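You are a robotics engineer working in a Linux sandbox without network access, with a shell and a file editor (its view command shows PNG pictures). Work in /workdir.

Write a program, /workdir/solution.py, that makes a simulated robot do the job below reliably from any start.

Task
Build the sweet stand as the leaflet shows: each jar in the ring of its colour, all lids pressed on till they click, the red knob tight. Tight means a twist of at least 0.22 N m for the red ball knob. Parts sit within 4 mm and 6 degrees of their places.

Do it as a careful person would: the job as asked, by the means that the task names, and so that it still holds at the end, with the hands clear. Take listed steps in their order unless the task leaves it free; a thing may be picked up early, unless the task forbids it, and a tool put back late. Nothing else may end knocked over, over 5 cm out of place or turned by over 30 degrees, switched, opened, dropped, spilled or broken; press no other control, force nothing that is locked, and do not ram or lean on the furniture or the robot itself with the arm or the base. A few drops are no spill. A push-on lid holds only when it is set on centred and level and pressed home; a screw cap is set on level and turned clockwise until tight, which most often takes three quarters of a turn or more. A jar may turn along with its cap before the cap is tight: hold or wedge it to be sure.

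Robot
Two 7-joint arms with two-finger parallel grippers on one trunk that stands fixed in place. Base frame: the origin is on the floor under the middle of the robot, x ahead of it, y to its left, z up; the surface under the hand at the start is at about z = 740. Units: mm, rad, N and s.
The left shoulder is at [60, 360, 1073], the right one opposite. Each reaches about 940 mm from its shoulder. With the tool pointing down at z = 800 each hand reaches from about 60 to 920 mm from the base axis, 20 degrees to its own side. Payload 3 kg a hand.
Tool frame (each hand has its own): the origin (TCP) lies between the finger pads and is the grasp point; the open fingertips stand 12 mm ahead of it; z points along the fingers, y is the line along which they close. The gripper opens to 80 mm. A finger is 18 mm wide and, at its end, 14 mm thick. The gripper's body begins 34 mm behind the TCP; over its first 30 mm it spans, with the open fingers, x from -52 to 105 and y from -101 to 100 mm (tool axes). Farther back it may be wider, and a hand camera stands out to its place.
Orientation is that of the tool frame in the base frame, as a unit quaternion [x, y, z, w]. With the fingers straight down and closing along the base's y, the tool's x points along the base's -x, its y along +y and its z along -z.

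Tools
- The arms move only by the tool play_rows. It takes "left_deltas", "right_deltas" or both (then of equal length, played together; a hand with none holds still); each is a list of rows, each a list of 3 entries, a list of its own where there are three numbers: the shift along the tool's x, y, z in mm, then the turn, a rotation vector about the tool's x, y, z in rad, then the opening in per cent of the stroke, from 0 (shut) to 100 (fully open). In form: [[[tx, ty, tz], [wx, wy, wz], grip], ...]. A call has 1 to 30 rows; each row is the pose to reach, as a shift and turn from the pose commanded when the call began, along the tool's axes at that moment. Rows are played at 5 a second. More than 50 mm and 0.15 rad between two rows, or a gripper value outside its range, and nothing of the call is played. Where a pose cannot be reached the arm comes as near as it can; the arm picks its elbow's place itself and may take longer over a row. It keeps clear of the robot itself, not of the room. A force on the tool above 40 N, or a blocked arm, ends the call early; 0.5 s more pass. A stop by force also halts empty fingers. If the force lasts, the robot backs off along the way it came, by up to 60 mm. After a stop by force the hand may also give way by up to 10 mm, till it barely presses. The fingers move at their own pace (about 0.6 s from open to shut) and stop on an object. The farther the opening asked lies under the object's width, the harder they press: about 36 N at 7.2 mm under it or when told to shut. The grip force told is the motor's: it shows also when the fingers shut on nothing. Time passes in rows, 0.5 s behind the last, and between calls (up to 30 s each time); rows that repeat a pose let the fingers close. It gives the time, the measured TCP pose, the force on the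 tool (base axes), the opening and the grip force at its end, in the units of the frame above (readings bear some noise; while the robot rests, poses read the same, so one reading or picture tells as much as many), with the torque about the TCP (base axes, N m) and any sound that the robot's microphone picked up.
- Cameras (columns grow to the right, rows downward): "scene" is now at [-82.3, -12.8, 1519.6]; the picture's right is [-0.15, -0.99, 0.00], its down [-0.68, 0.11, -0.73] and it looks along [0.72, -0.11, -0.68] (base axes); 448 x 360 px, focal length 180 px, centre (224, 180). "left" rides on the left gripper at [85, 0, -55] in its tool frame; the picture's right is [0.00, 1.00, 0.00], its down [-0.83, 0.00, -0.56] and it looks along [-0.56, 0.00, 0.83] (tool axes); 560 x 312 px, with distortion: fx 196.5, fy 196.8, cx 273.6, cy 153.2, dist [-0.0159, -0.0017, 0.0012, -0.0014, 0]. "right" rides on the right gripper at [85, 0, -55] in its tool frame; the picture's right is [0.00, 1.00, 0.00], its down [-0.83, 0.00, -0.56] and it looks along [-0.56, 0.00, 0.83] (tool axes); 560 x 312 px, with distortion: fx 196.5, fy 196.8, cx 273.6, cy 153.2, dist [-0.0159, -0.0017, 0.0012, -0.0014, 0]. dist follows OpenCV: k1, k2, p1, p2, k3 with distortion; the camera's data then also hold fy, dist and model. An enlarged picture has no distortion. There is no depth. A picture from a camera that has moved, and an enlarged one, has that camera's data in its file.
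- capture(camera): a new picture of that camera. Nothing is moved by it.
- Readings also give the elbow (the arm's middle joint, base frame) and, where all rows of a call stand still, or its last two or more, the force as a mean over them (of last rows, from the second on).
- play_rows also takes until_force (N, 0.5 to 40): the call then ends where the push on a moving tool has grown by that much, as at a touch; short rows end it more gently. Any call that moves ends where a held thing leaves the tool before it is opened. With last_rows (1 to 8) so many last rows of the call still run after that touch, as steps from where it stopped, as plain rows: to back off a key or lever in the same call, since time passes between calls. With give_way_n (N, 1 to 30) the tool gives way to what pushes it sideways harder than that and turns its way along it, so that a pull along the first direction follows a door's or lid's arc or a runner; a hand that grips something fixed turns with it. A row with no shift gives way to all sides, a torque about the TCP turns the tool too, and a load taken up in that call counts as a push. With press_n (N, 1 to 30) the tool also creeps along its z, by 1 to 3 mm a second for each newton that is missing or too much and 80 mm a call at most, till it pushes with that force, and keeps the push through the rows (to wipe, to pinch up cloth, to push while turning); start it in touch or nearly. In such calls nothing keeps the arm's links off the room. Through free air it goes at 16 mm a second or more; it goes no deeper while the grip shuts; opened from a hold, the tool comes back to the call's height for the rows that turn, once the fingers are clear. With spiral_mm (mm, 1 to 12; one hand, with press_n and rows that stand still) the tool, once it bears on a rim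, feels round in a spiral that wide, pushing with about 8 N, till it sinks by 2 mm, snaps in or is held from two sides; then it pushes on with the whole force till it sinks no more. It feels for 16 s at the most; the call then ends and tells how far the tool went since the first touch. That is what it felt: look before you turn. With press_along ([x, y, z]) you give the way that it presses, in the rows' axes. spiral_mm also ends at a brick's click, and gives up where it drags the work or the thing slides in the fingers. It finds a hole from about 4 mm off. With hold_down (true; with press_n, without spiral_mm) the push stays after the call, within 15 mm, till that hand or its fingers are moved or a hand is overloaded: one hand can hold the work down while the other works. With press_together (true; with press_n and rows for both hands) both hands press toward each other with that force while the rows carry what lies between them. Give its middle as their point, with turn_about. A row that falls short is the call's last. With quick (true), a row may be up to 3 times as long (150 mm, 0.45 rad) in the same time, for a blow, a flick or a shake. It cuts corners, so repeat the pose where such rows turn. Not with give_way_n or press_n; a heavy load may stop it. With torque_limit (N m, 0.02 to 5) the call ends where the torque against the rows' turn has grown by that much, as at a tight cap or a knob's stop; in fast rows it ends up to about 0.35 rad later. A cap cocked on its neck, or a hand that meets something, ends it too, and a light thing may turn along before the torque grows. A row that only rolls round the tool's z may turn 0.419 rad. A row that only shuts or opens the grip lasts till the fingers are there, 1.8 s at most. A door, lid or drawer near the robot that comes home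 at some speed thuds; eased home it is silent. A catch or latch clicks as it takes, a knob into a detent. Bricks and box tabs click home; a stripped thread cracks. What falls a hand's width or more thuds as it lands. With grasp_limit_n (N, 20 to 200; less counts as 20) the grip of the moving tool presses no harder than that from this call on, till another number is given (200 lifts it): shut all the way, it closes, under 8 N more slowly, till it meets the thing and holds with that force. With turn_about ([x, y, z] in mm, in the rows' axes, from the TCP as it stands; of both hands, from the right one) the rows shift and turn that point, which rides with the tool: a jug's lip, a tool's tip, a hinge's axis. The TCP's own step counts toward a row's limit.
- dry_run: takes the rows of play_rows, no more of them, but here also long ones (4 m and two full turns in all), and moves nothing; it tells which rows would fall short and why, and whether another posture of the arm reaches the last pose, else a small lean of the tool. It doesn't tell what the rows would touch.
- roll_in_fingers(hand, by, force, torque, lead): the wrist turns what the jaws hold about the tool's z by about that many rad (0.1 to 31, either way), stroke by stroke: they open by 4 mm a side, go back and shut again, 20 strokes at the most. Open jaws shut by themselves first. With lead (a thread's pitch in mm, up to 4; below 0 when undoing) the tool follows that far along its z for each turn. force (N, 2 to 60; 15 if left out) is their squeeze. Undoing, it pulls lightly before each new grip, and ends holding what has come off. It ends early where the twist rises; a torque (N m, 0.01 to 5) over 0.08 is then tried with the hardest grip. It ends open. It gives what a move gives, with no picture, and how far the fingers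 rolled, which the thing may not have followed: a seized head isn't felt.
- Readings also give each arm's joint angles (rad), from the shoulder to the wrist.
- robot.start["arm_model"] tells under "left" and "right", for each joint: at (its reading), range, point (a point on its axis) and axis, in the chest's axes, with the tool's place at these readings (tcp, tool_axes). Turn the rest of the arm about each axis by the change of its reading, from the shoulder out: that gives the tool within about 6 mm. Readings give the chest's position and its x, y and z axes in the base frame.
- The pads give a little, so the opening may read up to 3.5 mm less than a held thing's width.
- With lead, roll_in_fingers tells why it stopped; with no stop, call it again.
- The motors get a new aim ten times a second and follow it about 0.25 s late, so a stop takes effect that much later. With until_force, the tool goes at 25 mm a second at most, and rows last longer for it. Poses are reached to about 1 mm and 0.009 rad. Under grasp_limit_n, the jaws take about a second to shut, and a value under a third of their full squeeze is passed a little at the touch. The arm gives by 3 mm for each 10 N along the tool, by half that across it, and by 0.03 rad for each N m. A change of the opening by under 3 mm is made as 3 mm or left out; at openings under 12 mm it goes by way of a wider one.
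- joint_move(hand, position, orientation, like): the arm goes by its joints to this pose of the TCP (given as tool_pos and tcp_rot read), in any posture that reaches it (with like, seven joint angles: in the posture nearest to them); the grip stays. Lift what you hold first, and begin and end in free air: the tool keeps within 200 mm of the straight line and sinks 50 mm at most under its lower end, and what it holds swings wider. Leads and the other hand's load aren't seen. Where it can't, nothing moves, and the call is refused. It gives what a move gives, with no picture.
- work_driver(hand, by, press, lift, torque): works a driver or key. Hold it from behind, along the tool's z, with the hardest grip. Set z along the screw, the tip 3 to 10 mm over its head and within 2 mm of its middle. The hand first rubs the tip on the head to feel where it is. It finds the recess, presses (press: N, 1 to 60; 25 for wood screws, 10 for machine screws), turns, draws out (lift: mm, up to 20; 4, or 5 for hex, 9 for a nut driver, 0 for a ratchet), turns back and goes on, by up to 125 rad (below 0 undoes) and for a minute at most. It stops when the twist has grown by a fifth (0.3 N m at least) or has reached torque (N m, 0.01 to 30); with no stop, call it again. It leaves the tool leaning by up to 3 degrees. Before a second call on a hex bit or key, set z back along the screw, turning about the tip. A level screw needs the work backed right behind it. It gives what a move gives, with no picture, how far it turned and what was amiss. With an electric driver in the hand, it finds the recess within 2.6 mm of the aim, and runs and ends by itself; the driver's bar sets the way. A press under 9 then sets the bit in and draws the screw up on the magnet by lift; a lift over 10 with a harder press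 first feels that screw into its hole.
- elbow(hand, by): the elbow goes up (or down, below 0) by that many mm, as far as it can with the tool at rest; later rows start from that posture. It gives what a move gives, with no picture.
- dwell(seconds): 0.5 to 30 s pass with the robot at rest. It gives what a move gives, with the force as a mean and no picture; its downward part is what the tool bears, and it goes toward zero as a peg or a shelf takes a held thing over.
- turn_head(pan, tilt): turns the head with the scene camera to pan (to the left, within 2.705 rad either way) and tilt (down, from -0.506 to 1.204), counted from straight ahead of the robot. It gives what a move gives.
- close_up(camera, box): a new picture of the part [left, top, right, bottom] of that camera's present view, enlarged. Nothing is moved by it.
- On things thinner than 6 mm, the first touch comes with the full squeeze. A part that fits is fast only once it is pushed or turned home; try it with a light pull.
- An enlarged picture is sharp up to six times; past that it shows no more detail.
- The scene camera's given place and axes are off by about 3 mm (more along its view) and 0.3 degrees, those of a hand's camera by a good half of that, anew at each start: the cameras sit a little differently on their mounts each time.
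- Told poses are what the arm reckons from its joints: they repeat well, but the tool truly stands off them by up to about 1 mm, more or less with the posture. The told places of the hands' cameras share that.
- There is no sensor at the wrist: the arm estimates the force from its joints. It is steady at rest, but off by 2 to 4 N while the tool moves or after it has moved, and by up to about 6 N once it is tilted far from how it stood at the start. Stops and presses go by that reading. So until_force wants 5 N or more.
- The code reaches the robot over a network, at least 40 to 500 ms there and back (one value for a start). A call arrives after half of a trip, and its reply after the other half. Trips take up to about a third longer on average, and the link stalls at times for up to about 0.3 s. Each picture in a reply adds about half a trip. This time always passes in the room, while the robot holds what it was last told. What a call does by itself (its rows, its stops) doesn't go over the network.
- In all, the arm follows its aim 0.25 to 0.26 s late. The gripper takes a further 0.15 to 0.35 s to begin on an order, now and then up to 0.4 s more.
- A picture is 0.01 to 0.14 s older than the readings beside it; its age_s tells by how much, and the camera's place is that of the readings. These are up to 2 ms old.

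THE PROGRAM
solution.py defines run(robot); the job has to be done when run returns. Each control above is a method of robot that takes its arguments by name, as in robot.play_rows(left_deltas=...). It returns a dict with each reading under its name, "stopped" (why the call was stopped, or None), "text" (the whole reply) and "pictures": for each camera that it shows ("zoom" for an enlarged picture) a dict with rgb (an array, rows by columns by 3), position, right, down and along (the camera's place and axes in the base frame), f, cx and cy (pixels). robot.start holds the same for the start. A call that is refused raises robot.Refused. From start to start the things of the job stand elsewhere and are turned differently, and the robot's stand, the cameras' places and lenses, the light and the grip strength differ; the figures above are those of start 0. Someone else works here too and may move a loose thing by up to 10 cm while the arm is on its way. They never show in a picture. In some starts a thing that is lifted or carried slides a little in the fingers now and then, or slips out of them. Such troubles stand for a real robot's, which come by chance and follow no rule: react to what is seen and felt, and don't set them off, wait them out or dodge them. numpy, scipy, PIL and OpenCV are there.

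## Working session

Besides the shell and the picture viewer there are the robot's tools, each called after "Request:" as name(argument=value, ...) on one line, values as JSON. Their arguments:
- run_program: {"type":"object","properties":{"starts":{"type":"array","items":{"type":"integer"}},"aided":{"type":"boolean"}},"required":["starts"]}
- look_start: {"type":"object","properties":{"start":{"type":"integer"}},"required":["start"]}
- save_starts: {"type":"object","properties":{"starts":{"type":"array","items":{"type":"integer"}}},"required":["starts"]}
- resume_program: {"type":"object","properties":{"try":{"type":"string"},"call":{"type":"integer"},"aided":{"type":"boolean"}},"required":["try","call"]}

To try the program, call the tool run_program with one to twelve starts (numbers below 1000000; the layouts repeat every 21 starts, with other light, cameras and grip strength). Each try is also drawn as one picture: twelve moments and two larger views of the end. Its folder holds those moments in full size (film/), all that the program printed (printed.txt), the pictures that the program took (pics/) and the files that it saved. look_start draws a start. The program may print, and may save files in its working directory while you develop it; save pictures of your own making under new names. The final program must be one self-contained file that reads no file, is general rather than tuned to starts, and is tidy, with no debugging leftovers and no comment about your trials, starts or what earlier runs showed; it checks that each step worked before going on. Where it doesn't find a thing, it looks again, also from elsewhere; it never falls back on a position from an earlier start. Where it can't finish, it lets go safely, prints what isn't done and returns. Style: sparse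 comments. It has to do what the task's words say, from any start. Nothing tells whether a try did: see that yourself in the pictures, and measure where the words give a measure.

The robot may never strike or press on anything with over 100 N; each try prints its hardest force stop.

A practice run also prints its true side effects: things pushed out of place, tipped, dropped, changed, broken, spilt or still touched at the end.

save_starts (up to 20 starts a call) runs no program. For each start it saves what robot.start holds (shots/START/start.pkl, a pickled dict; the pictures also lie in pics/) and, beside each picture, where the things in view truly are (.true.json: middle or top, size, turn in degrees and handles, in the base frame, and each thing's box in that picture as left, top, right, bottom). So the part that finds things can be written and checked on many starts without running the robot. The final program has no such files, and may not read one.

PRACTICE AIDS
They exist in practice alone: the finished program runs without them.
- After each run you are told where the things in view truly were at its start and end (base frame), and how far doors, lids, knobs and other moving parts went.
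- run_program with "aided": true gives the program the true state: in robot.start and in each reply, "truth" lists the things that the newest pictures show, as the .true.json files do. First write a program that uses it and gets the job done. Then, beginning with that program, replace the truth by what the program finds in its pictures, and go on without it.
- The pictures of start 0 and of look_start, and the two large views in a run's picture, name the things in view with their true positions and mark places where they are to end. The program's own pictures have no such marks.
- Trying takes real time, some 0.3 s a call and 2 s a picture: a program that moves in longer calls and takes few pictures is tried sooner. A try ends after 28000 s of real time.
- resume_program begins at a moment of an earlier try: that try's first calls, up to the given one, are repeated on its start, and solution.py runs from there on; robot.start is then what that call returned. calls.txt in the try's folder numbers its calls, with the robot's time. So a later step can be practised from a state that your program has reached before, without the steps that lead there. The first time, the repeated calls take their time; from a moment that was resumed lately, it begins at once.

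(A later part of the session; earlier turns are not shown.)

```bash
cd /workdir && sed -n 1,420p src/f_job.py
```

```text
YAWS = np.arange(-180, 180, 5) * DEG
PAD = np.array([0.0, 0.0, 6.0])
HOVER = 90.0
SIDESTEPS = [np.zeros(3)] + [polar(r, a + 30 * r, 0) for r in (1.5, 3) for a in range(0, 360, 60)]
LOOKOUTS = {'left': [(660, 330, 180), (820, 230, 180), (660, 120, 180), (810, 30, 170)],
            'right': [(660, -560, 180), (820, -440, 180), (660, -310, 180), (800, -130, -170), (640, -50, -170)]}
PARKING = {'left': (430, 300, 1080), 'right': (430, -480, 1080)}


class Plan(NamedTuple):
    pitch: float
    take_yaw: float
    take_posture: np.ndarray
    put_yaw: float
    put_posture: np.ndarray


def grasp_height(kind, pitch):
    return kind.grip + max(0, 9 * abs(np.sin(pitch)) + 6 * np.cos(pitch) - 7.5)


def heading(R):
    return np.arctan2(R[1, 0], R[0, 0])


class Job:
    def __init__(self, robot):
        self.robot = robot
        self.left, self.right = Arm(robot, 'left'), Arm(robot, 'right')
        self.base, self.tier, self.knob = Part('base', BASE), Part('upper tier', TIER), Part('knob', KNOB)
        self.long, self.short = Part('long sleeve', LONG), Part('short sleeve', SHORT)
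        self.jars = {colour: Part(colour + ' jar', JAR, colour) for colour in COLOURS}
        self.lids = [Part('lid', LID) for _ in COLOURS]
        self.parts = [self.base, self.tier, self.long, self.short, self.knob, *self.jars.values(), *self.lids]
        self.trays, self.pegs, self.leaflet_x = [], [], 860.0
        self.rng = np.random.default_rng(0)
        self.todo = []

    # Moving about

    def cylinders(self, *skip):
        held = (self.left.held, self.right.held)
        return [c for part in self.parts if part.pos is not None and part not in skip + held for c in part.cylinders()]

    def space(self, arm, *skip):
        other = self.left if arm is self.right else self.right
        unknown = [] if self.base.pos is not None else [(760, -170, 110, TABLE, 1015), (780, 150, 200, TABLE, 875)]
        return Space(self.cylinders(*skip) + self.pegs + unknown + other.cylinders(), self.leaflet_x)

    def go(self, arm, poses):
        """Goes to the easiest of these poses of the tool; tells whether there was one within reach."""
        space = self.space(arm)
        postures = np.vstack([arm.postures(p, R) for p, R in poses])
        if not len(postures):
            return False
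        cost = arm.strain(postures, space) + 0.05 * norm(postures - arm.q)
        for i in cost.argsort()[:60]:
            if np.isfinite(cost[i]) and arm.gaps(postures[i], space)[0] > 10:
                arm.travel(postures[i], space)
                return True
        return False

    def park(self, arm):
        if not arm.parked:
            arm.parked = self.go(arm, [(np.array(PARKING[arm.side]), attitude(yaw * DEG, 0.0)) for yaw in (-30, 0, 30)])

    def call_on(self, arm):
        self.park(self.left if arm is self.right else self.right)

    # Looking

    def picture(self, arm, box):
        return self.robot.close_up(camera=arm.side, box=[int(round(edge)) for edge in box])['pictures']['zoom']

    def look(self, arm, points, margin):
        """An enlarged view of these points and a margin round them, with the fingers masked."""
        d = (np.array(points) - arm.p - arm.R @ CAMERA) @ arm.R @ CAMERA_AXES
        depth = np.maximum(d[:, 2:], 40)
        pixels, pad = PICTURE / 2 - [6, 3] + FOCAL * d[:, :2] / depth, FOCAL * margin / depth
        low, high = np.maximum((pixels - pad).min(0), 0), np.minimum((pixels + pad).max(0), PICTURE)
        size = PICTURE * np.clip(max(*((high - low) / PICTURE), FOCAL / depth.min() / 3.8), 0.2, 1)
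        corner = np.clip((low + high - size) / 2, 0, PICTURE - size)
        view = View(self.picture(arm, np.r_[corner, corner + size]), arm.mount)
        view.cover_hand(arm.opening)
        return view

    def calibrate(self, arm):
        """Finds how the camera sits on the hand, from the pads of the open fingers."""
        mount, share = mount_from(self.picture(arm, (134, 156, 414, 312)))
        if share > 0.5:
            arm.mount = mount

    def survey(self):
        """Finds the trays and all loose parts from above."""
        loose = [part for part in self.parts if not part.on_stand]
        for attempt in range(3):
            views = []
            for arm in (self.left, self.right):
                self.call_on(arm)
                for x, y, yaw in LOOKOUTS[arm.side]:
                    R = attitude(yaw * DEG, -24 * DEG)
                    eye = np.r_[[x, y] + self.rng.uniform(-40, 40, 2) * (attempt > 0), 1180]
                    if self.go(arm, [(eye - R @ CAMERA, R)]):
                        views.append(View(self.picture(arm, (82, 0, 466, 214)), arm.mount))
            top = TopView(views)
            self.trays = self.trays if len(self.trays) == 2 else top.trays()
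            if len(self.trays) < 2:
                continue
            self.leaflet_x = self.trays[1][:, 0].max() + 15
            if self.base.on_stand:
                top.keep_off(self.base.pos, 112)
            top.find(loose, self.trays)
            missing = [part.name for part in loose if part.pos is None]
            if not missing:
                self.base.on_stand = True
                self.pegs = self.pegs or [(*part.pos[:2], 6, TABLE, TABLE + 45) for part in (self.long, self.short)]
                return
            print('not seen:', ', '.join(missing))
        if len(self.trays) < 2 or self.base.pos is None:
            raise Trouble('the trays and the base are not found')

    def locate(self, part, view, span):
        """Measures where a part stands."""
        motions, spans = ([X, Y, TURN], (span, span, 4)) if part.kind in (BASE, TIER) else ([X, Y], (span, span))
        pos, R, share = match([view], part.outline, part.pos, rot_z(part.yaw), motions, spans, self.blockers(view, part))
        if share < 0.45:
            raise Trouble(f'the {part.name} is not where it was')
        if part is self.base:
            self.move_stand(pos, heading(R))
        else:
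            part.pos, part.yaw = pos, heading(R)

    def move_stand(self, pos, yaw):
        origin, turn = self.base.pos, yaw - self.base.yaw
        for part in self.parts:
            if part.on_stand:
                part.pos, part.yaw = pos + rot_z(turn) @ (part.pos - origin), part.yaw + turn

    def blockers(self, view, *skip):
        for arm in (self.left, self.right):
            if arm.held:
                arm.held.pos = arm.p + arm.R @ arm.foot
        return [c for part in self.parts if part.pos is not None and part not in skip for c in part.cylinders()]

    def check_hold(self, arm, view):
        """Measures how the held part sits in the fingers, in which it may have slid."""
        part, pos, R = arm.held, view.p + view.R @ arm.foot, view.R @ arm.axes
        across = view.R[:, 1]
        swing = DEG * np.r_[np.cross(across, pos - view.p - view.R @ PAD), across]
        motions = [np.r_[np.cross(across, UP), 0, 0, 0], Z, swing, np.r_[across, 0, 0, 0]]
        fits = []
        for slid in (0, 4, 8, 12):
            fits.append(match([view], part.outline, pos - slid * UP, R, motions, (3, 3, 2 + slid / 3, 0.7), stiffness=60))
            if fits[0][2] > 0.7:
                break
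        pos, R, share = max(fits, key=lambda fit: fit[2])
        if share > 0.5:
            arm.hold(part, view.R.T @ (pos - view.p), view.R.T @ R)

    # Taking and putting down

    def plan(self, arm, part, start, goal, pitches, rise, support=None):
        """The best way to hold the part for taking it from start to goal, or None."""
        kind, best, least = part.kind, None, np.inf
        turn = self.base.yaw - part.yaw if support is self.long else 0
        for pitch in np.array(pitches) * DEG:
            lift = grasp_height(kind, pitch) * UP
            take, take_q = arm.approaches(start + lift, pitch, YAWS, hand_balls(kind.wide), HOVER, self.space(arm, part), PAD)
            take[take > 2.5] = np.inf
            if np.isinf(take.min()):
                continue
            space = self.space(arm, part, support if kind is LID else None)
            put, put_q = arm.approaches(goal + lift, pitch, YAWS + turn, hand_balls(kind.width + 10), rise, space, PAD)
            i, j = [(take + put).argmin()] * 2 if kind is TIER else (take.argmin(), put.argmin())
            cost = take[i] + put[j] + (pitch - pitches[0] * DEG) ** 2 / 2
            if cost < least:
                best, least = Plan(pitch, YAWS[i], take_q[i], YAWS[j] + turn, put_q[j]), cost
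            if least < 0.3:
                break
        return best

    def inspect(self, arm, point, distance=150.0):
        """A view from steeply above."""
        poses = [attitude(yaw, pitch * DEG) for yaw in YAWS[::6] for pitch in (-20, 0)]
        if not self.go(arm, [(point - R @ (CAMERA + distance * unit(CAMERA_AXES[:, 2] + [0.35, 0, 0.25])), R) for R in poses]):
            raise Trouble('no place to look from')
        return self.look(arm, [point], 50)

    def take(self, arm, part, plan):
        kind, R = part.kind, attitude(plan.take_yaw, plan.pitch)
        to_grasp = grasp_height(kind, plan.pitch) * UP - R @ PAD
        planned, steep = part.pos, plan.pitch < 45 * DEG
        self.call_on(arm)
        arm.jaws(kind.wide)
        if not steep:
            self.locate(part, self.inspect(arm, part.pos + part.height * UP), 10)
        arm.travel(plan.take_posture, self.space(arm))
        arm.way_out = arm.p[2]
        for span, height in ((10, 24), (3, 0)):
            view = self.look(arm, [part.pos, part.pos + part.height * UP], part.radius + span)
            if steep:
                self.locate(part, view, span)
            if norm(part.pos - planned) > 12:
                raise Trouble(f'the {part.name} has shifted')
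            goal = part.pos + to_grasp + arm.p - view.p
            arm.jump(goal + 24 * UP, R)
        arm.slide(goal - arm.p, 4, until_force=9)
        if norm(goal - arm.p) > 3:
            raise Trouble(f'the fingers met something at the {part.name}')
        foot = arm.R.T @ (goal - to_grasp - arm.p) * [1, 0, 1]
        arm.jaws(0)
        if abs(arm.opening - kind.width) > 2.5:
            raise Trouble(f'the {part.name} is not in the fingers')
        arm.hold(part, foot, R.T @ rot_z(part.yaw))
        self.back_out(arm)
        self.check_grip(arm)

    def check_grip(self, arm):
        if abs(arm.opening - arm.held.kind.width) > 3:
            raise Trouble(f'the {arm.held.name} slipped out')

    def back_out(self, arm):
        if arm.way_out is not None and arm.way_out > arm.p[2] + 2:
            arm.slide((arm.way_out - arm.p[2]) * UP, 10)

    def carry(self, arm, plan):
        arm.travel(plan.put_posture, self.space(arm))
        arm.way_out = arm.p[2]
        self.check_grip(arm)
        return attitude(plan.put_yaw, plan.pitch)

    def levelled(self, arm, R):
        """These tool axes, pitched so that the held part stands upright."""
        lean = np.cross(R @ arm.axes[:, 2], UP) @ R[:, 1]
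        return R @ rot_y(lean) if abs(lean) > 1.2 * DEG else R

    def foot(self, arm):
        return arm.p + arm.R @ arm.foot

    def sink(self, arm, z, step=1.2, force=6):
        """Lowers the held part till its foot is at z or it touches; tells how far above z it is."""
        for _ in range(8):
            drop = self.foot(arm)[2] - z
            if drop < 1 or arm.slide(-min(drop, 30 * step) * UP, step, until_force=force)['stopped'] or drop <= 30 * step:
                break
        self.check_grip(arm)
        return self.foot(arm)[2] - z

    def height_over(self, arm, z):
        foot = self.foot(arm)
        self.check_hold(arm, self.look(arm, [foot, foot + arm.held.height * UP], arm.held.radius + 12))
        return self.foot(arm)[2] - z

    def enter(self, arm, R, z, slack):
        """Lowers the held part to z; where it catches higher than slack, tries again a little to the side."""
        start = self.foot(arm)
        for sidestep in SIDESTEPS:
            if sidestep.any():
                arm.slide((start[2] - self.foot(arm)[2]) * UP)
                arm.jump(start + sidestep - R @ arm.foot, R)
            if self.sink(arm, z) < slack or self.height_over(arm, z) < slack:
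                return
        raise Trouble(f'the {arm.held.name} does not go in')

    def release(self, arm, pos):
        part = arm.held
        part.pos, part.yaw = pos, heading(arm.R @ arm.axes)
        arm.jaws(part.kind.width + 10)
        arm.hold(None)
        self.back_out(arm)

    def free_spots(self, part):
        """Places on and between the trays where the part may stand for a while, the handiest first."""
        hull = [cv2.convexHull(np.vstack(self.trays))]
        others = np.array(self.cylinders(part) + self.pegs)
        spots = []
        for xy in TopView.CELLS[::10, ::10].reshape(-1, 2):
            room = min(abs(depth_in(self.trays, xy)) + 10, depth_in(hull, xy) + 10, (norm(others[:, :2] - xy) - others[:, 2]).min())
            if room > part.radius + 22:
                spots.append((norm(xy - (600, -40)) - 3 * min(room - part.radius, 60), np.r_[xy, floor_at(xy, self.trays)]))
        chosen = []
        for _, spot in sorted(spots, key=lambda entry: entry[0]):
            if all(norm(spot - other) > 45 for other in chosen):
                chosen.append(spot)
        return chosen[:10]

    def set_down(self, arm, spot, plan):
        R = self.carry(arm, plan)
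        self.height_over(arm, spot[2])
        R = self.levelled(arm, R)
        arm.jump(spot + 14 * UP - R @ arm.foot, R)
        if self.sink(arm, spot[2] - 12) > 18 and self.height_over(arm, spot[2]) > 6:
            raise Trouble(f'no room for the {arm.held.name}')
        self.release(arm, np.r_[self.foot(arm)[:2], spot[2]])

    def fetch(self, candidates, seat, support):
        """Takes the first of these parts that the right arm can fit; if need be, one is moved within its reach."""
        candidates = [part for part in candidates if part.pos is not None]

        def fitting(part, start):
            return self.plan(self.right, part, start, seat, part.kind.pitches, part.kind.rise, support)

        for part in candidates:
            plan = fitting(part, part.pos)
            if plan:
                self.take(self.right, part, plan)
                return plan
        for part in candidates:
            for spot in filter(lambda spot: fitting(part, spot), self.free_spots(part)):
                for arm in (self.left, self.right):
                    self.call_on(arm)
                    ferry = self.plan(arm, part, part.pos, spot, (0, 10, 20, 30), HOVER)
                    if ferry:
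                        self.take(arm, part, ferry)
                        self.set_down(arm, spot, ferry)
                        self.call_on(self.right)
                        plan = fitting(part, part.pos)
                        if not plan:
                            raise Trouble(f'the {part.name} is still out of reach')
                        self.take(self.right, part, plan)
                        return plan
        raise Trouble('no way to fetch the part')

    # The steps of the leaflet

    def line_up(self, R, aim, height, depth=0):
        """Brings the held part's foot to a height over the place that aim finds in a view."""
        arm, part = self.right, self.right.held
        for span in (10, 3):
            foot = self.foot(arm)
            view = self.look(arm, [foot + part.height * UP, foot, aim(None, 0) - depth * UP], part.radius + span + 6)
            self.check_hold(arm, view)
            seat, R = aim(view, span), self.levelled(arm, R)
            arm.jump(arm.p + seat + height * UP - view.p - R @ arm.R.T @ view.R @ arm.foot, R)
        return R, seat

    def seat_jar(self, jar):
        arm, plate = self.right, self.base if jar.colour in LOWER else self.tier

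        def aim(view, span):
            if view:
                self.locate(plate, view, span)
            return plate.ring(jar.colour)

        R = self.carry(arm, self.fetch([jar], aim(None, 0), plate))
        R, seat = self.line_up(R, aim, RING_HEIGHT + 6)
        self.enter(arm, R, seat[2] - 4, 8)
        self.release(arm, seat)
        jar.on_stand = True
        self.locate(jar, self.look(arm, [seat, seat + 40 * UP], 36), 4)

    def close_jar(self, jar):
        arm = self.right

        def aim(view, span):
            if view:
                self.locate(jar, view, span)
            return jar.pos + LID_SEAT * UP

        lids = [lid for lid in self.lids if not lid.on_stand and lid.pos is not None]
        R = self.carry(arm, self.fetch(sorted(lids, key=lambda lid: -norm(lid.pos - arm.kin.shoulder)), aim(None, 0), jar))
        lid, (R, seat) = arm.held, self.line_up(R, aim, 15, LID_SEAT - 15)
        arm.heard = ''
        self.enter(arm, R, seat[2] - 4, 9)
        for force in (20, 26, 30):
            if 'snap' not in arm.heard:
                arm.play([(np.zeros(3), np.zeros(3))] * 8, press_n=force, press_along=(-arm.R[2]).tolist())
        if 'snap' not in arm.heard:
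            arm.slide(-4 * UP, 0.3, until_force=9)
        if 'snap' not in arm.heard:
            raise Trouble(f'no click from the lid of the {jar.name}')
        arm.slide(0.25 * arm.force[2] * UP)
        self.release(arm, seat)
        lid.on_stand = True
        self.locate(lid, self.look(arm, [seat, seat + 28 * UP], 36), 4)

    def find_rod(self, view, span):
        pos, _, share = match([view], rod_outline, self.base.pos, np.eye(3), [X, Y], (span, span), self.blockers(view, self.base))
        if share < 0.45:
            raise Trouble('the rod is not where it was')
        self.move_stand(pos, self.base.yaw)

    def over_rod(self, part, support):
        """Fetches the part and lines it up just over the rod's tip."""
        arm, in_view = self.right, part.kind in (SHORT, KNOB)

        def aim(view, span):
            if view and in_view:
                self.find_rod(view, span)
            return self.base.pos + ROD_TOP * UP

        if not in_view:
            self.call_on(arm)
            self.find_rod(self.inspect(arm, aim(None, 0)), 8)
        plan = self.fetch([part], self.base.pos + STACK[part.kind] * UP, support)
        R = self.carry(arm, plan)
        return self.line_up(R, aim, 6, 25 * in_view)

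    def thread(self, part):
        arm, support = self.right, {LONG: self.base, TIER: self.long, SHORT: self.tier}[part.kind]
        R, tip = self.over_rod(part, support)
        seat = self.base.pos + STACK[part.kind] * UP
        self.enter(arm, R, tip[2] - 22, 3)
        self.sink(arm, seat[2] + 12, 4, 12)
        if self.sink(arm, seat[2] - 8) < 1.5 or abs(self.height_over(arm, seat[2])) > 4.5:
            raise Trouble(f'the {part.name} does not come to rest at its height')
        self.release(arm, seat)
        part.on_stand = True

    def screw_knob(self, knob):
        arm = self.right
        R, tip = self.over_rod(knob, self.short)
        print('knob touch', self.sink(arm, tip[2] - 10) - 10, arm.force)
        self.look(arm, [tip, tip + 30 * UP], 30)
        for _ in range(3):
            reply = arm.read(self.robot.roll_in_fingers(hand='right', by=12, force=20, torque=0.35, lead=1.25))
            print(reply['text'])
            self.look(arm, [tip, tip + 30 * UP], 30)
```

```bash
cd /workdir && sed -n 420,900p src/f_job.py; cat src/z_log.py
```

```text
            self.look(arm, [tip, tip + 30 * UP], 30)
            if 'twist' in reply['text'] or 'tight' in reply['text']:
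                break
        self.release(arm, self.base.pos + STACK[KNOB] * UP)
        knob.on_stand = True
        self.locate(self.tier, self.inspect(arm, self.tier.pos, 280), 4)

    def recover(self):
        """Frees the hands after a step has gone wrong."""
        for arm in (self.left, self.right):
            part = arm.held
            if part and abs(arm.opening - part.kind.width) < 3:
                self.back_out(arm)
                pitch = np.arctan2(-arm.R[2, 0], -arm.R[2, 2])
                for spot in self.free_spots(part):
                    cost, postures = arm.approaches(spot + grasp_height(part.kind, pitch) * UP, pitch, YAWS, hand_balls(part.kind.wide), HOVER, self.space(arm), PAD)
                    if np.isfinite(cost.min()):
                        self.set_down(arm, spot, Plan(pitch, None, None, YAWS[cost.argmin()], postures[cost.argmin()]))
                        break
            else:
                if part or arm.grip == 0:
                    arm.jaws(max(arm.opening + 10, part.kind.wide if part else 0))
                arm.hold(None)
                self.back_out(arm)

    def build(self):
        lower, upper = ([self.jars[colour] for colour in rings] for rings in (LOWER, UPPER))
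        stages = [(self.seat_jar, lower), (self.close_jar, lower), (self.thread, [self.long]), (self.thread, [self.tier]),
                  (self.thread, [self.short]), (self.screw_knob, [self.knob]), (self.seat_jar, upper), (self.close_jar, upper)]
        for arm in (self.left, self.right):
            self.calibrate(arm)
        self.survey()
        setbacks = 0
        for step, parts in stages:
            parts = list(parts)
            while parts:
                part = parts.pop(0)
                try:
                    self.call_on(self.right)
                    step(part)
                except Trouble as trouble:
                    print(trouble)
                    setbacks += 1
                    if setbacks > 6:
                        raise
                    if not (part.on_stand and step != self.close_jar):
                        parts.insert(0, part)
                    self.recover()
                    self.survey()
        self.park(self.right)


def run(robot):
    job = Job(robot)
    try:
        job.build()
    except Trouble as trouble:
        print('not done:', trouble)


import pickle, time, sys, traceback
np.set_printoptions(precision=1, suppress=True, linewidth=200)
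LOG, ST = [], dict(n=0, truth=[], t=0.0)
CHEAT = False
_picture, _match, _read, _View = Job.picture, match, Arm.read, View.__init__
def picture(self, arm, box):
    o = self.robot.close_up(camera=arm.side, box=[int(round(e)) for e in box]); ST['n'] += 1
    ST['truth'] = o.get('truth') or []; p = o['pictures']['zoom']
    LOG.append(dict(k='pic', n=ST['n'], side=arm.side, opening=arm.opening, p=arm.p, R=arm.R, truth=ST['truth'], mount=arm.mount, held=arm.held and arm.held.name,
                    cam={k: v for k, v in p.items() if k != 'rgb'}, by=[f.name for f in traceback.extract_stack()[-5:-1]]))
    return p
Job.picture = picture
def vinit(self, p, m): _View(self, p, m); self.n = ST['n']
View.__init__ = vinit
def true_of(part, pos):
    key = {'base': 'stand base', 'upper tier': 'upper tier', 'long sleeve': 'long', 'short sleeve': 'short', 'lid': 'jar lid', 'knob': 'knob'}.get(part, part.split()[0] + ' sweet')
    c = [t for t in ST['truth'] if key in t['name']]
    if not c: return None
    P = lambda t: np.array([*t['centre'][:2], t['foot_top_z'][0]])
    t = min(c, key=lambda t: norm(P(t) - pos))
    return None if part == 'lid' and norm(P(t) - pos) > 30 else (P(t), t['yaw'] + 90, t['tilt'])
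def match(views, outline, pos, R, motions, spans, blockers=(), **k):
    out = _match(views, outline, pos, R, motions, spans, blockers, **k)
    by = sys._getframe(1).f_code.co_name
    name = outline.__self__.name if hasattr(outline, '__self__') else {'rod_outline': 'base'}.get(outline.__name__, outline.__name__)
    tr = true_of(name, out[0])
    LOG.append(dict(k='match', by=by, name=name, outline=outline.__name__, ns=[v.n for v in views], pos=pos, R=R, motions=motions, spans=spans, blockers=blockers, out=out, true=tr))
    if by != 'refine':
        e = '' if tr is None else f'err {out[0] - tr[0]} prior {pos - tr[0]}' + (f' yaw {wrap(heading(out[1]) - tr[1] * DEG) / DEG:.1f}' if name in ('base', 'upper tier') else '') + (f' truetilt {tr[2]}' if tr[2] else '')
        print(f'    #{views[0].n} {by} {name} share {out[2]:.2f} moved {out[0] - pos} tilt {np.arccos(np.clip(out[1][2, 2], -1, 1)) / DEG:.1f} {e}')
    if CHEAT and name == 'knob' and by == 'locate' and 0.2 < out[2] < 0.45: return out[0], out[1], 1.0
    if CHEAT and by in ('locate', 'find_rod'):
        if tr is not None and norm(tr[0] - pos) < 12 and (out[2] < 0.45 or norm((out[0] - tr[0])[:2]) > 2.5):
            print('      CHEAT'); return np.r_[tr[0][:2], pos[2]], rot_z(tr[1] * DEG), 1.0
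    return out
def read(self, reply):
    ST['t'] = reply['time']
    x = [l for l in reply['text'].split('\n') if l.startswith('heard') or 'left the tool' in l or 'short' in l]
    if x: print('    !', ST['t'], x)
    return _read(self, reply)
Arm.read = read
def traced(name, show):
    f = getattr(Job, name)
    def g(self, *a, **k):
        t = time.process_time(); r = f(self, *a, **k); print(f'  [{ST["t"]:.0f}] {name}', show(self, a, r), f'cpu {time.process_time() - t:.1f}'); return r
    setattr(Job, name, g)
traced('plan', lambda s, a, r: (a[0].side, a[1].name, a[2].round().tolist(), r and [round(x / DEG) for x in (r.pitch, r.take_yaw, r.put_yaw)]))
traced('take', lambda s, a, r: (a[0].side, a[1].name, a[0].opening))
traced('sink', lambda s, a, r: f'{a[1]:.0f} {r:.1f} force {a[0].force}')
traced('survey', lambda s, a, r: '')
for n in ('seat_jar', 'close_jar', 'thread', 'screw_knob'): traced(n, lambda s, a, r: a[0].name + ' DONE')
_run = run
def run(robot):
    try: _run(robot)
    finally: pickle.dump(LOG, open('log.pkl', 'wb')); print('cpu', time.process_time(), '\n' + '.' * 1500)
```

```bash
cd /workdir && ls runs/ runs/012_start2 runs/012_start2/film && cat tmp/dev.py tmp/ov.py tmp/rep.py tmp/cal.py tmp/thr.py tmp/flt.py
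```

```text
runs/:
002_start1
003_start0
004_start0
005_start7
006_start0
007_start0
008_start0
009_start0
010_start1
010_start10
010_start2
010_start4
010_start7
010_start9
011_start0
012_start0
012_start1
012_start2
012_start4
012_start7
012_start9

runs/012_start2:
calls.txt
film
film.png
log.pkl
pics
printed.txt
solution.py

runs/012_start2/film:
00_0s.png
01_49s.png
02_87s.png
03_145s.png
04_207s.png
05_286s.png
06_397s.png
07_551s.png
08_722s.png
09_950s.png
10_1111s.png
11_1244s.png
import pickle,sys,time,glob
sys.path.insert(0,'/workdir/tmp')
from show import mont
for _f in sorted(glob.glob('/workdir/src/[a-e]_*.py')): exec(compile(open(_f).read(),_f,'exec'))
from scipy.optimize import least_squares
cv2.setNumThreads(1)
np.set_printoptions(precision=2,suppress=True,linewidth=170)
def loadrun(n): return pickle.load(open(f'/workdir/runs/{n}/data.pkl','rb'))
def overlay(pic,view,items,sc=1,blockers=()):
    im=cv2.resize(pic['rgb'],None,fx=sc,fy=sc,interpolation=cv2.INTER_CUBIC)
    im=np.clip(im*min(3,110/np.median(im)),0,255).astype(np.uint8)
    for outline,pos,R in items:
        for u in view.edges(outline,pos,R,blockers)[1]:
            cv2.circle(im,tuple((((u+.5)*sc-.5)*16).round().astype(int).tolist()),12,(0,255,0),-1,cv2.LINE_AA,4)
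    return im
def tfind(T,name): return [t for t in T if name in t['name']]
def tpos(t): return np.array([*t['centre'][:2],t['foot_top_z'][0]])
def bundle(pics,things,m0=np.zeros(6),free_f=False,iters=(6,4,3,2.5,2.5),blockers=()):
    """things: list of [outline,pos,yaw]; returns mount, f scale, things"""
    x=np.r_[m0*[1,1,1,1000,1000,1000],0,np.concatenate([np.r_[p,y/DEG] for _,p,y in things])]
    V=[View(p,m0) for p in pics]
    def setv(x):
        for v,p in zip(V,pics):
            A=np.array([p[k] for k in ('right','down','along')]).T
            v.eye=p['position']+A@x[:3]; v.axes=A@Rotation.from_rotvec(x[3:6]/1000).as_matrix(); v.f=p['f']*(1+x[6]/1000)
    for reach in iters:
        setv(x); obs=[]
        for v in V:
            for k,(o,_,_) in enumerate(things):
                pos,R=x[7+4*k:10+4*k],rot_z(x[10+4*k]*DEG)
                P,u,n,mix=v.edges(o,pos,R,blockers)
                if len(P)<10: continue
                off,sure=v.offsets(u,n,mix,reach); obs.append((v,k,(P-pos)@R,u+off[:,None]*n,n,np.sqrt(sure)))
        def res(x):
            setv(x)
            return np.concatenate([((v.project(x[7+4*k:10+4*k]+L@rot_z(x[10+4*k]*DEG).T)-u)*n).sum(1)*w for v,k,L,u,n,w in obs]+[x[:3]/5,x[3:6]/5,[x[6]*(.1 if free_f else 100)]])
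        r=least_squares(res,x,loss='cauchy',f_scale=.2*reach); x=r.x
    return x,np.median(abs(r.fun))

def mounts(D):
    out={}
    for d in D:
        if d['label']=='open': out[d['side']]=mount_from(d['pic'])[0]
    return out
class Run:
    def __init__(s,n):
        s.name=n; s.log=pickle.load(open(f'/workdir/runs/{n}/log.pkl','rb')); s.pics={d['n']:d for d in s.log if d['k']=='pic'}
        s.files=sorted(glob.glob(f'/workdir/runs/{n}/pics/*zoom.png'),key=lambda f:int(f.split('/')[-1].split('_')[0])); s.files=s.files[len(s.files)-len(s.pics):] if len(s.files)>len(s.pics) else s.files
        s.matches=[d for d in s.log if d['k']=='match' and d['by'] not in('refine','mount_from')]
    def pic(s,n): return dict(s.pics[n]['cam'],rgb=cv2.imread(s.files[n-1])[...,::-1].copy())
    def view(s,n):
        d=s.pics[n]; v=View(s.pic(n),d['mount']); v.cover_hand(d['opening']); return v
def part_of(name):
    k={'base':BASE,'upper tier':TIER,'long sleeve':LONG,'short sleeve':SHORT,'lid':LID,'knob':KNOB}.get(name,JAR)
    return Part(name,k,name.split()[0] if k is JAR else None)
exec(open('/workdir/tmp/dev.py').read())
# usage: ov.py run mode(true|out) ncols n...
r=Run(sys.argv[1]); ims=[]; ls=[]
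for n in map(int,sys.argv[4:]):
    v=r.view(n); pic=r.pic(n); im=np.clip(pic['rgb']*min(3,110/np.median(pic['rgb'])),0,255).astype(np.uint8)
    for m in r.matches:
        if m['ns']==[n] and sys.argv[2]!='none':
            o=part_of(m['name']).outline if m['outline']=='outline' else globals()[m['outline']]
            pos,R=(m['true'][0],rot_z(m['true'][1]*DEG)) if sys.argv[2]=='true' and m['true'] else m['out'][:2]
            for u in v.edges(o,pos,R,m['blockers'])[1]: cv2.circle(im,tuple((u*16).round().astype(int).tolist()),14,(0,255,0),-1,cv2.LINE_AA,4)
    ims.append(im); ls.append(n)
mont(ims,int(sys.argv[3]),'/workdir/tmp/m.png',ls)
exec(open('/workdir/tmp/dev.py').read())
import collections
pat=sys.argv[1]; stiff=float(sys.argv[2]); S=collections.defaultdict(list); rng=np.random.default_rng(0)
for n in sys.argv[3:]:
    r=Run(n)
    for m in r.matches:
        if not any(p in m['by']+' '+m['name'] for p in pat.split(',')) or not m['true'] or norm(m['true'][0]-m['pos'])>12: continue
        v=r.view(m['ns'][0]); o=part_of(m['name']).outline if m['outline']=='outline' else globals()[m['outline']]
        pos,R,sh=match([v],o,m['pos'],m['R'],m['motions'],m['spans'],m['blockers'],stiff if m['by']=='check_hold' else 4)
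        a=rng.uniform(0,6.28); bad=match([v],o,m['pos']+polar(rng.uniform(18,40),a/DEG,0),m['R'],m['motions'],m['spans'],m['blockers'])[2]
        e=pos-m['true'][0]; fw=np.cross(v.R[:,1],UP); e=np.array([e@fw,e@v.R[:,1],e[2]])
        by=[b for b in r.pics[m['ns'][0]]['by'] if b in('take','line_up','seat_jar','close_jar')][-1:] 
        key=(m['by'],m['name'].split()[-1] if 'sleeve' not in m['name'] else m['name'],*by); tilt=np.arccos(min(1,R[2,2]))/DEG
        S[key].append([*e,sh,bad,tilt])
        if norm(e[:2])>1.8 or sh<.45 or abs(e[2])>2.5: print(n,m['ns'],key,m['name'],e,round(sh,2),round(tilt,1))
for k,v in S.items():
    v=np.array(v); print(k,len(v),'mean',v[:,:3].mean(0),'sd',v[:,:3].std(0),'share min/med %.2f %.2f'%(v[:,3].min(),np.median(v[:,3])),'bad med/max %.2f %.2f'%(np.median(v[:,4]),v[:,4].max()),'tilt %.1f'%v[:,5].max())
exec(open('/workdir/tmp/dev.py').read())
def calibrate(cases,prims,free=(1,1,0.3),iters=(8,6,4,3,3,2.5)):
    """cases: (view,pos,R,blockers,colour); prims: name -> [fn(eye,r,z,colour), r, z]"""
    names=list(prims); P=np.array([prims[n][1:] for n in names],float); D=np.zeros((len(cases),3))
    for reach in iters:
        A=[];b=[];w=[];tag=[]
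        for c,(v,pos,R,bl,col) in enumerate(cases):
            for k,n in enumerate(names):
                o=lambda eye:prims[n][0](eye,*P[k],col)
                if not len(o(R.T@(v.eye-pos-D[c]))): continue
                pts,u,nn,mix=v.edges(o,pos+D[c],R,bl)
                if len(pts)<3: continue
                off,sure=v.offsets(u,nn,mix,reach); rad=unit((pts-pos-D[c])*[1,1,0])
                g=lambda d:((v.project(pts+.01*d)-u)*nn).sum(1)/.01
                J=np.zeros((len(pts),2*len(names)+3*len(cases))); J[:,2*k]=g(rad); J[:,2*k+1]=g(UP)
                for a in range(3): J[:,2*len(names)+3*c+a]=g(np.eye(3)[a])
                A.append(J); b.append(off); w.append(sure); tag+= [k]*len(off)
        A,b,w=map(np.concatenate,(A,b,w)); tag=np.array(tag); x=np.zeros(A.shape[1]); prior=np.r_[np.full(2*len(names),.3),np.tile(12/np.array(free)**2,len(cases))]; x0=np.r_[np.zeros(2*len(names)),D.ravel()]
        for _ in range(5):
            ww=w/(1+((b-A@x)/(.25*reach))**2); x=np.linalg.solve(A.T*ww@A+np.diag(prior),A.T*ww@b-prior*x0)
        P+=x[:2*len(names)].reshape(-1,2); D+=x[2*len(names):].reshape(-1,3)
    good=w*(abs(b-A@x)<1.2)
    for k,n in enumerate(names): print(f'{n:14s} r {P[k,0]:.2f} z {P[k,1]:.2f} share {good[tag==k].mean():.2f} n {(tag==k).sum()}')
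    print('pose rms',np.sqrt((D**2).mean(0)))
def cases_of(runs,pred):
    out=[]
    for n in runs:
        r=Run(n)
        for m in r.matches:
            if pred(m) and m['true'] and m['true'][2]<1.5 and norm(m['true'][0]-m['pos'])<15:
                out.append((r.view(m['ns'][0]),m['true'][0],rot_z(m['true'][1]*DEG),m['blockers'],m['name'].split()[0]))
    return out
A=lambda part,mix=ANY,inner=False:(lambda eye,r,z,c:arc(eye,z*UP,r,(ANY if c=='white' else tone(c)) if mix is None else mix,part,inner))
F=lambda z0,z1,mix=ANY:(lambda eye,r,z,c:flanks(eye,r,z0,z1,(ANY if c=='white' else tone(c)) if mix is None else mix))
if __name__=='__main__':
    runs=sys.argv[1:]
    C=cases_of(runs,lambda m:'jar' in m['name']); print(len(C))
    calibrate(C,{'band low':[A(1,None),27,15],'band high':[A(1),27,36.5],'band flanks':[F(15,36,None),27,0],'foot':[A(1),26.5,0.5],'glass flanks':[F(38,55),27,0],'mouth':[A(-1),20.8,75],'shoulder':[A(-1),26.8,57]},free=(1,1,.6))
    C=cases_of(runs,lambda m:'lid' in m['name']); print(len(C))
    calibrate(C,{'top':[A(0),25.5,12],'low':[A(1),25.5,0],'flanks':[F(0,11),25.5,0],'knob far':[A(-1),7.5,27],'knob fl':[F(19,26),7.5,0]},free=(1,1,.6))
    C=cases_of(runs,lambda m:'long' in m['name']); print(len(C))
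    calibrate(C,{'top':[A(0),10,125],'bore':[A(0,LIGHT,True),5.7,125],'flanks':[F(10,120),10,0],'low':[A(1),10,0]},free=(1,1,.6))
exec(open('/workdir/tmp/dev.py').read())
for n in sys.argv[1:]:
    r=Run(n); est=None; out={}
    for m in r.matches:
        d=r.pics[m['ns'][0]]
        if m['by']=='find_rod' and m['true']: est=(m['out'][0]-m['true'][0])[:2]; rod=m['true'][0]
        if m['by']=='check_hold' and m['name'] in('long sleeve','upper tier','short sleeve') and m['true'] and ('enter' in d['by'] or 'line_up' in d['by']):
            if m['ns'][0] in out: continue
            out[m['ns'][0]]=f"  #{m['ns'][0]} {m['name'][:5]} {[b for b in d['by'] if b in ('enter','line_up')][0]} rod err {est} hold err {(m['out'][0]-m['true'][0])[:2]} sh {m['out'][2]:.2f} true off {(m['true'][0]-rod)[:2]} z {m['true'][0][2]} tilt {m['true'][2]}"
    print(n); print('\n'.join(out.values()))
import sys,re
for n in sys.argv[1:]:
    L=open(f'/workdir/runs/{n}/printed.txt').read().split('\n'); print('==',n); last=''; nn=0
    for i,l in enumerate(L):
        m=re.search(r'share ([\d.]+) moved \[(.*?)\] tilt ([\d.]+)(?: err \[(.*?)\])?',l); show=False
        if m and 'mount_from' not in l:
            mv=[abs(float(x)) for x in m[2].split()]; e=[abs(float(x)) for x in m[4].split()] if m[4] else [0]
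            show=float(m[1])<.5 or max(e)>2.3 or ('check_hold' in l and (max(mv)>2.5 or float(m[3])>1.5)) or (not m[4] and max(mv)>4)
        elif l.startswith('  ['):
            show='survey' in l or ('plan' in l and 'None' in l and nn<1); nn=nn+1 if 'None' in l else 0
            if 'sink' in l and 'sink' in last and l.split()[2]==last.split()[2]: show=True
            last=l
        elif l.strip() and not l.startswith(('left_','right_','chest','head','time','....','right joints','    #')) and 'snap' not in l and 'CHEAT' not in l: show=True
        if show: print(l[:190])
```

```bash
cd /workdir && grep -v "check_hold\|refine" runs/012_start7/printed.txt | cut -c1-220 | tail -120
```

```text
right_joint angles: [0.136, 0.581, 0.14, 1.339, -0.077, 1.234, -0.55]
right_elbow: [298.1, -316.0, 1292.0]
chest position: [0.1, 0.0, 1073.1]
chest axes: [[1.0, 0.0, 0.0], [0.0, 1.0, 0.0], [0.0, 0.0, 1.0]]
head pan, tilt: [-0.29, 0.794]
fingers rolled: 12.008
strokes: 6
time: 765.6
left_tool_pos: [429.8, 299.7, 1080.0]
left_tcp_rot: [-0.261, 0.965, 0.0, -0.002]
left_wrist_force: [0.0, 2.0, 0.5]
left_mean force: [0.0, 2.18, 0.61]
left_wrist_torque: [-0.46, -0.01, 0.08]
left_opening: 42.3
left_finger_force: 0.0
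left_joint angles: [0.101, -0.545, 0.054, 2.58, 0.033, 1.108, 0.661]
left_elbow: [-32.8, 365.1, 1385.9]
right_tool_pos: [757.0, -190.4, 1030.0]
right_tcp_rot: [-0.638, 0.77, 0.01, -0.005]
right_wrist_force: [-0.2, -0.5, 0.9]
right_mean force: [-0.23, -0.42, 0.79]
right_wrist_torque: [-0.29, -0.01, 0.03]
right_opening: 50.8
right_finger_force: 0.0
right_joint angles: [0.051, 0.6, 0.255, 1.325, -0.134, 1.251, -1.077]
right_elbow: [302.9, -327.1, 1289.1]
chest position: [0.1, 0.0, 1073.1]
chest axes: [[1.0, 0.0, 0.0], [0.0, 1.0, 0.0], [0.0, 0.0, 1.0]]
head pan, tilt: [-0.29, 0.794]
fingers rolled: 12.008
strokes: 6
time: 818.9
left_tool_pos: [429.8, 299.7, 1080.0]
left_tcp_rot: [-0.261, 0.965, 0.0, -0.002]
left_wrist_force: [0.2, 0.1, -1.6]
left_mean force: [0.32, 0.03, -1.5]
left_wrist_torque: [-0.19, 0.06, 0.14]
left_opening: 42.3
left_finger_force: 0.0
left_joint angles: [0.101, -0.545, 0.054, 2.58, 0.033, 1.108, 0.661]
left_elbow: [-32.8, 365.1, 1385.9]
right_tool_pos: [757.2, -190.3, 1027.7]
right_tcp_rot: [-0.377, 0.926, 0.009, -0.007]
right_wrist_force: [0.5, -0.6, 0.3]
right_mean force: [0.68, -0.38, 0.15]
right_wrist_torque: [0.01, 0.26, 0.09]
right_opening: 50.4
right_finger_force: 0.1
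right_joint angles: [0.112, 0.595, 0.168, 1.332, -0.082, 1.241, -0.494]
right_elbow: [301.1, -319.0, 1289.0]
chest position: [0.1, 0.0, 1073.1]
chest axes: [[1.0, 0.0, 0.0], [0.0, 1.0, 0.0], [0.0, 0.0, 1.0]]
head pan, tilt: [-0.29, 0.794]
fingers rolled: 9.687
strokes: 6
stopped: the twist at the wrist rose to the torque asked for
    #94 locate upper tier share 0.57 moved [-0.6  0.8  0. ] tilt 0.0 err [-0.6 -0.2  0. ] prior [ 0. -1.  0.] yaw 0.4
  [823] screw_knob knob DONE cpu 7.1
  [823] plan ('right', 'purple jar', [622.0, 102.0, 744.0], [0, 50, 25]) cpu 5.3
    #95 locate purple jar share 0.88 moved [-2.1  1.5  0. ] tilt 0.0 err [-1.1  0.6  0. ] prior [ 1.  -0.9  0. ]
    #96 locate purple jar share 0.90 moved [ 0.4 -0.5  0. ] tilt 0.0 err [-0.8  0.1  0. ] prior [-1.1  0.6  0. ]
  [842] take ('right', 'purple jar', 41.3) cpu 0.2
    #97 locate upper tier share 0.94 moved [0.8 0.4 0. ] tilt 0.0 err [0.2 0.2 0. ] prior [-0.6 -0.2  0. ] yaw 0.7
    #98 locate upper tier share 0.73 moved [-0.5 -0.7  0. ] tilt 0.0 err [-0.3 -0.4  0. ] prior [0.2 0.2 0. ] yaw 1.0
  [852] sink 902 4.2 force [-0.4 -1.9  1.5] cpu 0.0
    #99 locate purple jar share 0.81 moved [ 0.  -0.4  0. ] tilt 0.0 err [-1.5 -0.3  0. ] prior [-1.5  0.1  0. ]
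  [855] seat_jar purple jar DONE cpu 6.0
  [855] plan ('right', 'white jar', [718.0, 221.0, 744.0], [35, 35, -55]) cpu 3.1
    #100 locate white jar share 0.68 moved [-1.4  1.6  0. ] tilt 0.0 err [-1.3 -0.2  0. ] prior [ 0.1 -1.7  0. ]
    #101 locate white jar share 0.80 moved [ 0.  -0.3  0. ] tilt 0.0 err [-1.3 -0.5  0. ] prior [-1.3 -0.2  0. ]
  [874] take ('right', 'white jar', 41.3) cpu 0.4
    #102 locate upper tier share 0.70 moved [ 0.2 -1.3  0. ] tilt 0.0 err [-0.1 -1.7  0. ] prior [-0.3 -0.4  0. ] yaw 0.9
    #103 locate upper tier share 0.59 moved [-0.4  1.3  0. ] tilt 0.0 err [-0.5 -0.4  0. ] prior [-0.1 -1.7  0. ] yaw 1.6
  [886] sink 902 4.2 force [0.2 0.7 0.1] cpu 0.0
    #104 locate white jar share 0.75 moved [0.8 0.1 0. ] tilt 0.0 err [0. 1. 0.] prior [-0.8  0.9  0. ]
  [889] seat_jar white jar DONE cpu 4.2
  [889] plan ('right', 'pink jar', [717.0, 70.0, 744.0], [30, 35, 65]) cpu 5.4
    #105 locate pink jar share 0.70 moved [-1.4  0.7  0. ] tilt 0.0 err [-0.2 -0.2  0. ] prior [ 1.2 -0.9  0. ]
    #106 locate pink jar share 0.69 moved [ 0.2 -0.1  0. ] tilt 0.0 err [-0.  -0.2  0. ] prior [-0.2 -0.2  0. ]
  [908] take ('right', 'pink jar', 40.9) cpu 0.3
    #107 locate upper tier share 0.65 moved [-0.3 -0.1  0. ] tilt 0.0 err [-0.9 -0.5  0. ] prior [-0.5 -0.4  0. ] yaw 1.1
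    #108 locate upper tier share 0.66 moved [0.2 0.3 0. ] tilt 0.0 err [-0.7 -0.2  0. ] prior [-0.9 -0.5  0. ] yaw 1.0
  [928] sink 902 5.0 force [1.4 1.6 1.2] cpu 0.0
    #109 locate pink jar share 0.54 moved [0.3 0.3 0. ] tilt 0.0 err [-0.4 -0.   0. ] prior [-0.7 -0.3  0. ]
  [932] seat_jar pink jar DONE cpu 12.6
  [932] plan ('right', 'lid', [596.0, -548.0, 744.0], [0, -45, 5]) cpu 6.8
    #110 locate lid share 0.95 moved [-0.2  0.2  0. ] tilt 0.0 
    #111 locate lid share 0.88 moved [0. 0. 0.] tilt 0.0 
  [953] take ('right', 'lid', 14.7) cpu 0.2
    #112 locate purple jar share 0.00 moved [0. 0. 0.] tilt 0.0 err [-1.5 -0.3  0. ] prior [-1.5 -0.3  0. ]
      CHEAT
    #113 locate purple jar share 0.00 moved [0. 0. 0.] tilt 0.0 err [0. 0. 0.] prior [0. 0. 0.]
      CHEAT
  [964] sink 968 5.4 force [ 1.9 -0.5  1.2] cpu 0.0
    ! 968.3 ['heard: snap']
    #114 locate lid share 0.77 moved [-0.5  0.1  0. ] tilt 0.0 
  [973] close_jar purple jar DONE cpu 7.2
  [973] plan ('right', 'lid', [597.0, -472.0, 744.0], [20, -10, -45]) cpu 5.1
    #115 locate lid share 0.86 moved [0.6 0.7 0. ] tilt 0.0 
    #116 locate lid share 0.91 moved [-0.1 -0.1  0. ] tilt 0.0 
  [994] take ('right', 'lid', 14.3) cpu 0.6
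    #117 locate white jar share 0.68 moved [ 0.3 -0.2  0. ] tilt 0.0 err [0.4 0.8 0. ] prior [0. 1. 0.]
    #118 locate white jar share 0.65 moved [-0.3  0.2  0. ] tilt 0.0 err [0.1 0.9 0. ] prior [0.4 0.8 0. ]
  [1006] sink 968 5.4 force [2.9 0.4 1.7] cpu 0.0
    ! 1008.8 ['heard: snap']
    #119 locate lid share 0.92 moved [1. 0. 0.] tilt 0.0 
  [1013] close_jar white jar DONE cpu 6.4
  [1013] plan ('right', 'lid', [582.0, -286.0, 740.0], [20, 10, 55]) cpu 4.5
    #120 locate lid share 0.79 moved [-0.9  1.   0. ] tilt 0.0 err [0.1 0.6 0. ] prior [ 1.  -0.4  0. ]
    #121 locate lid share 0.85 moved [ 0.1 -0.1  0. ] tilt 0.0 err [0.2 0.5 0. ] prior [0.1 0.6 0. ]
  [1034] take ('right', 'lid', 14.3) cpu 0.7
    #122 locate pink jar share 0.53 moved [ -8.2 -10.    0. ] tilt 0.0 err [ -8.6 -10.    0. ] prior [-0.4 -0.   0. ]
      CHEAT
    #123 locate pink jar share 0.58 moved [-0.3  0.4  0. ] tilt 0.0 err [-0.3  0.4  0. ] prior [0. 0. 0.]
  [1044] sink 968 5.7 force [2.2 1.1 1.8] cpu 0.0
    ! 1048.5 ['heard: snap']
    #124 locate lid share 0.83 moved [0.4 0.1 0. ] tilt 0.0 err [0.1 0.5 0. ] prior [-0.3  0.4  0. ]
  [1053] close_jar pink jar DONE cpu 5.7
cpu 128.495237297 
............................................................................................................................................................................................................................
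```

View /workdir/runs/012_start7/film.png

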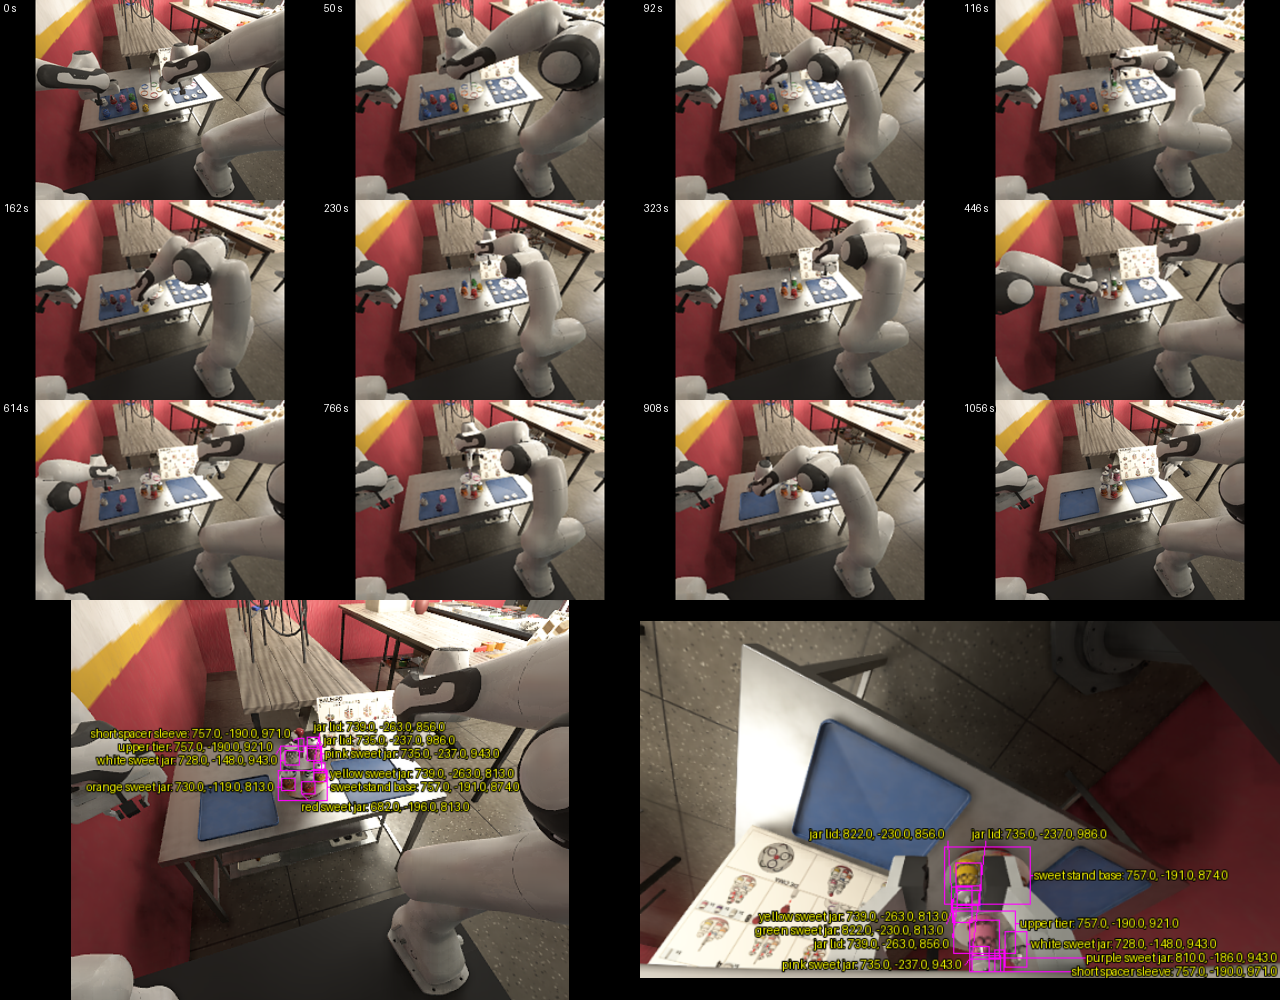

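```bash
cd /workdir && for s in 0 1 2 4 7 9; do echo == $s; grep -n "stopped\|heard\|left the" runs/012_start$s/printed.txt | grep -v "snap" | cut -c1-200 | head -20; done; head -30 runs/012_start4/calls.txt; ls start0/pics shots/0 shots/0/pics
```

```text
== 0
36:    ! 143.7 ['stopped (right hand): the held thing left the tool; the commanded pose is now the measured one']
37:right arm stopped: stopped (right hand): the held thing left the tool; the commanded pose is now the measured one
== 1
312:stopped: the twist at the wrist rose to the torque asked for
== 2
320:stopped: the twist at the wrist rose to the torque asked for
== 4
9:    ! 67.2 ['stopped in row 6 (right hand): the held thing left the tool; the commanded pose is now the measured one']
173:    ! 630.3 ['stopped in row 9 (right hand): the held thing left the tool; the commanded pose is now the measured one']
345:stopped: the twist at the wrist rose to the torque asked for
== 7
281:stopped: the twist at the wrist rose to the torque asked for
== 9
315:stopped: the twist at the wrist rose to the torque asked for
1 0.2 s close_up
2 1.2 s close_up
3 4.2 s joint_move
4 9.7 s joint_move
5 9.9 s close_up
6 12.1 s joint_move
7 12.4 s close_up
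8 14.2 s joint_move
9 14.5 s close_up
10 16.7 s joint_move
11 16.9 s close_up
12 19.7 s joint_move
13 22.2 s joint_move
14 28.7 s joint_move
15 28.9 s close_up
16 31.1 s joint_move
17 33.1 s joint_move
18 33.4 s close_up
19 35.5 s joint_move
20 35.7 s close_up
21 38.0 s joint_move
22 38.3 s close_up
23 40.5 s joint_move
24 40.7 s close_up
25 52.9 s play_rows
26 55.6 s joint_move
27 58.2 s joint_move
28 58.5 s close_up
29 59.8 s joint_move
30 60.0 s close_up
shots/0:
pics
start.pkl

shots/0/pics:
000_left.json
000_left.png
000_left.true.json
000_right.json
000_right.png
000_right.true.json
000_scene.json
000_scene.png
000_scene.true.json

start0/pics:
000_left.json
000_left.png
000_right.json
000_right.png
000_scene.json
000_scene.png
```

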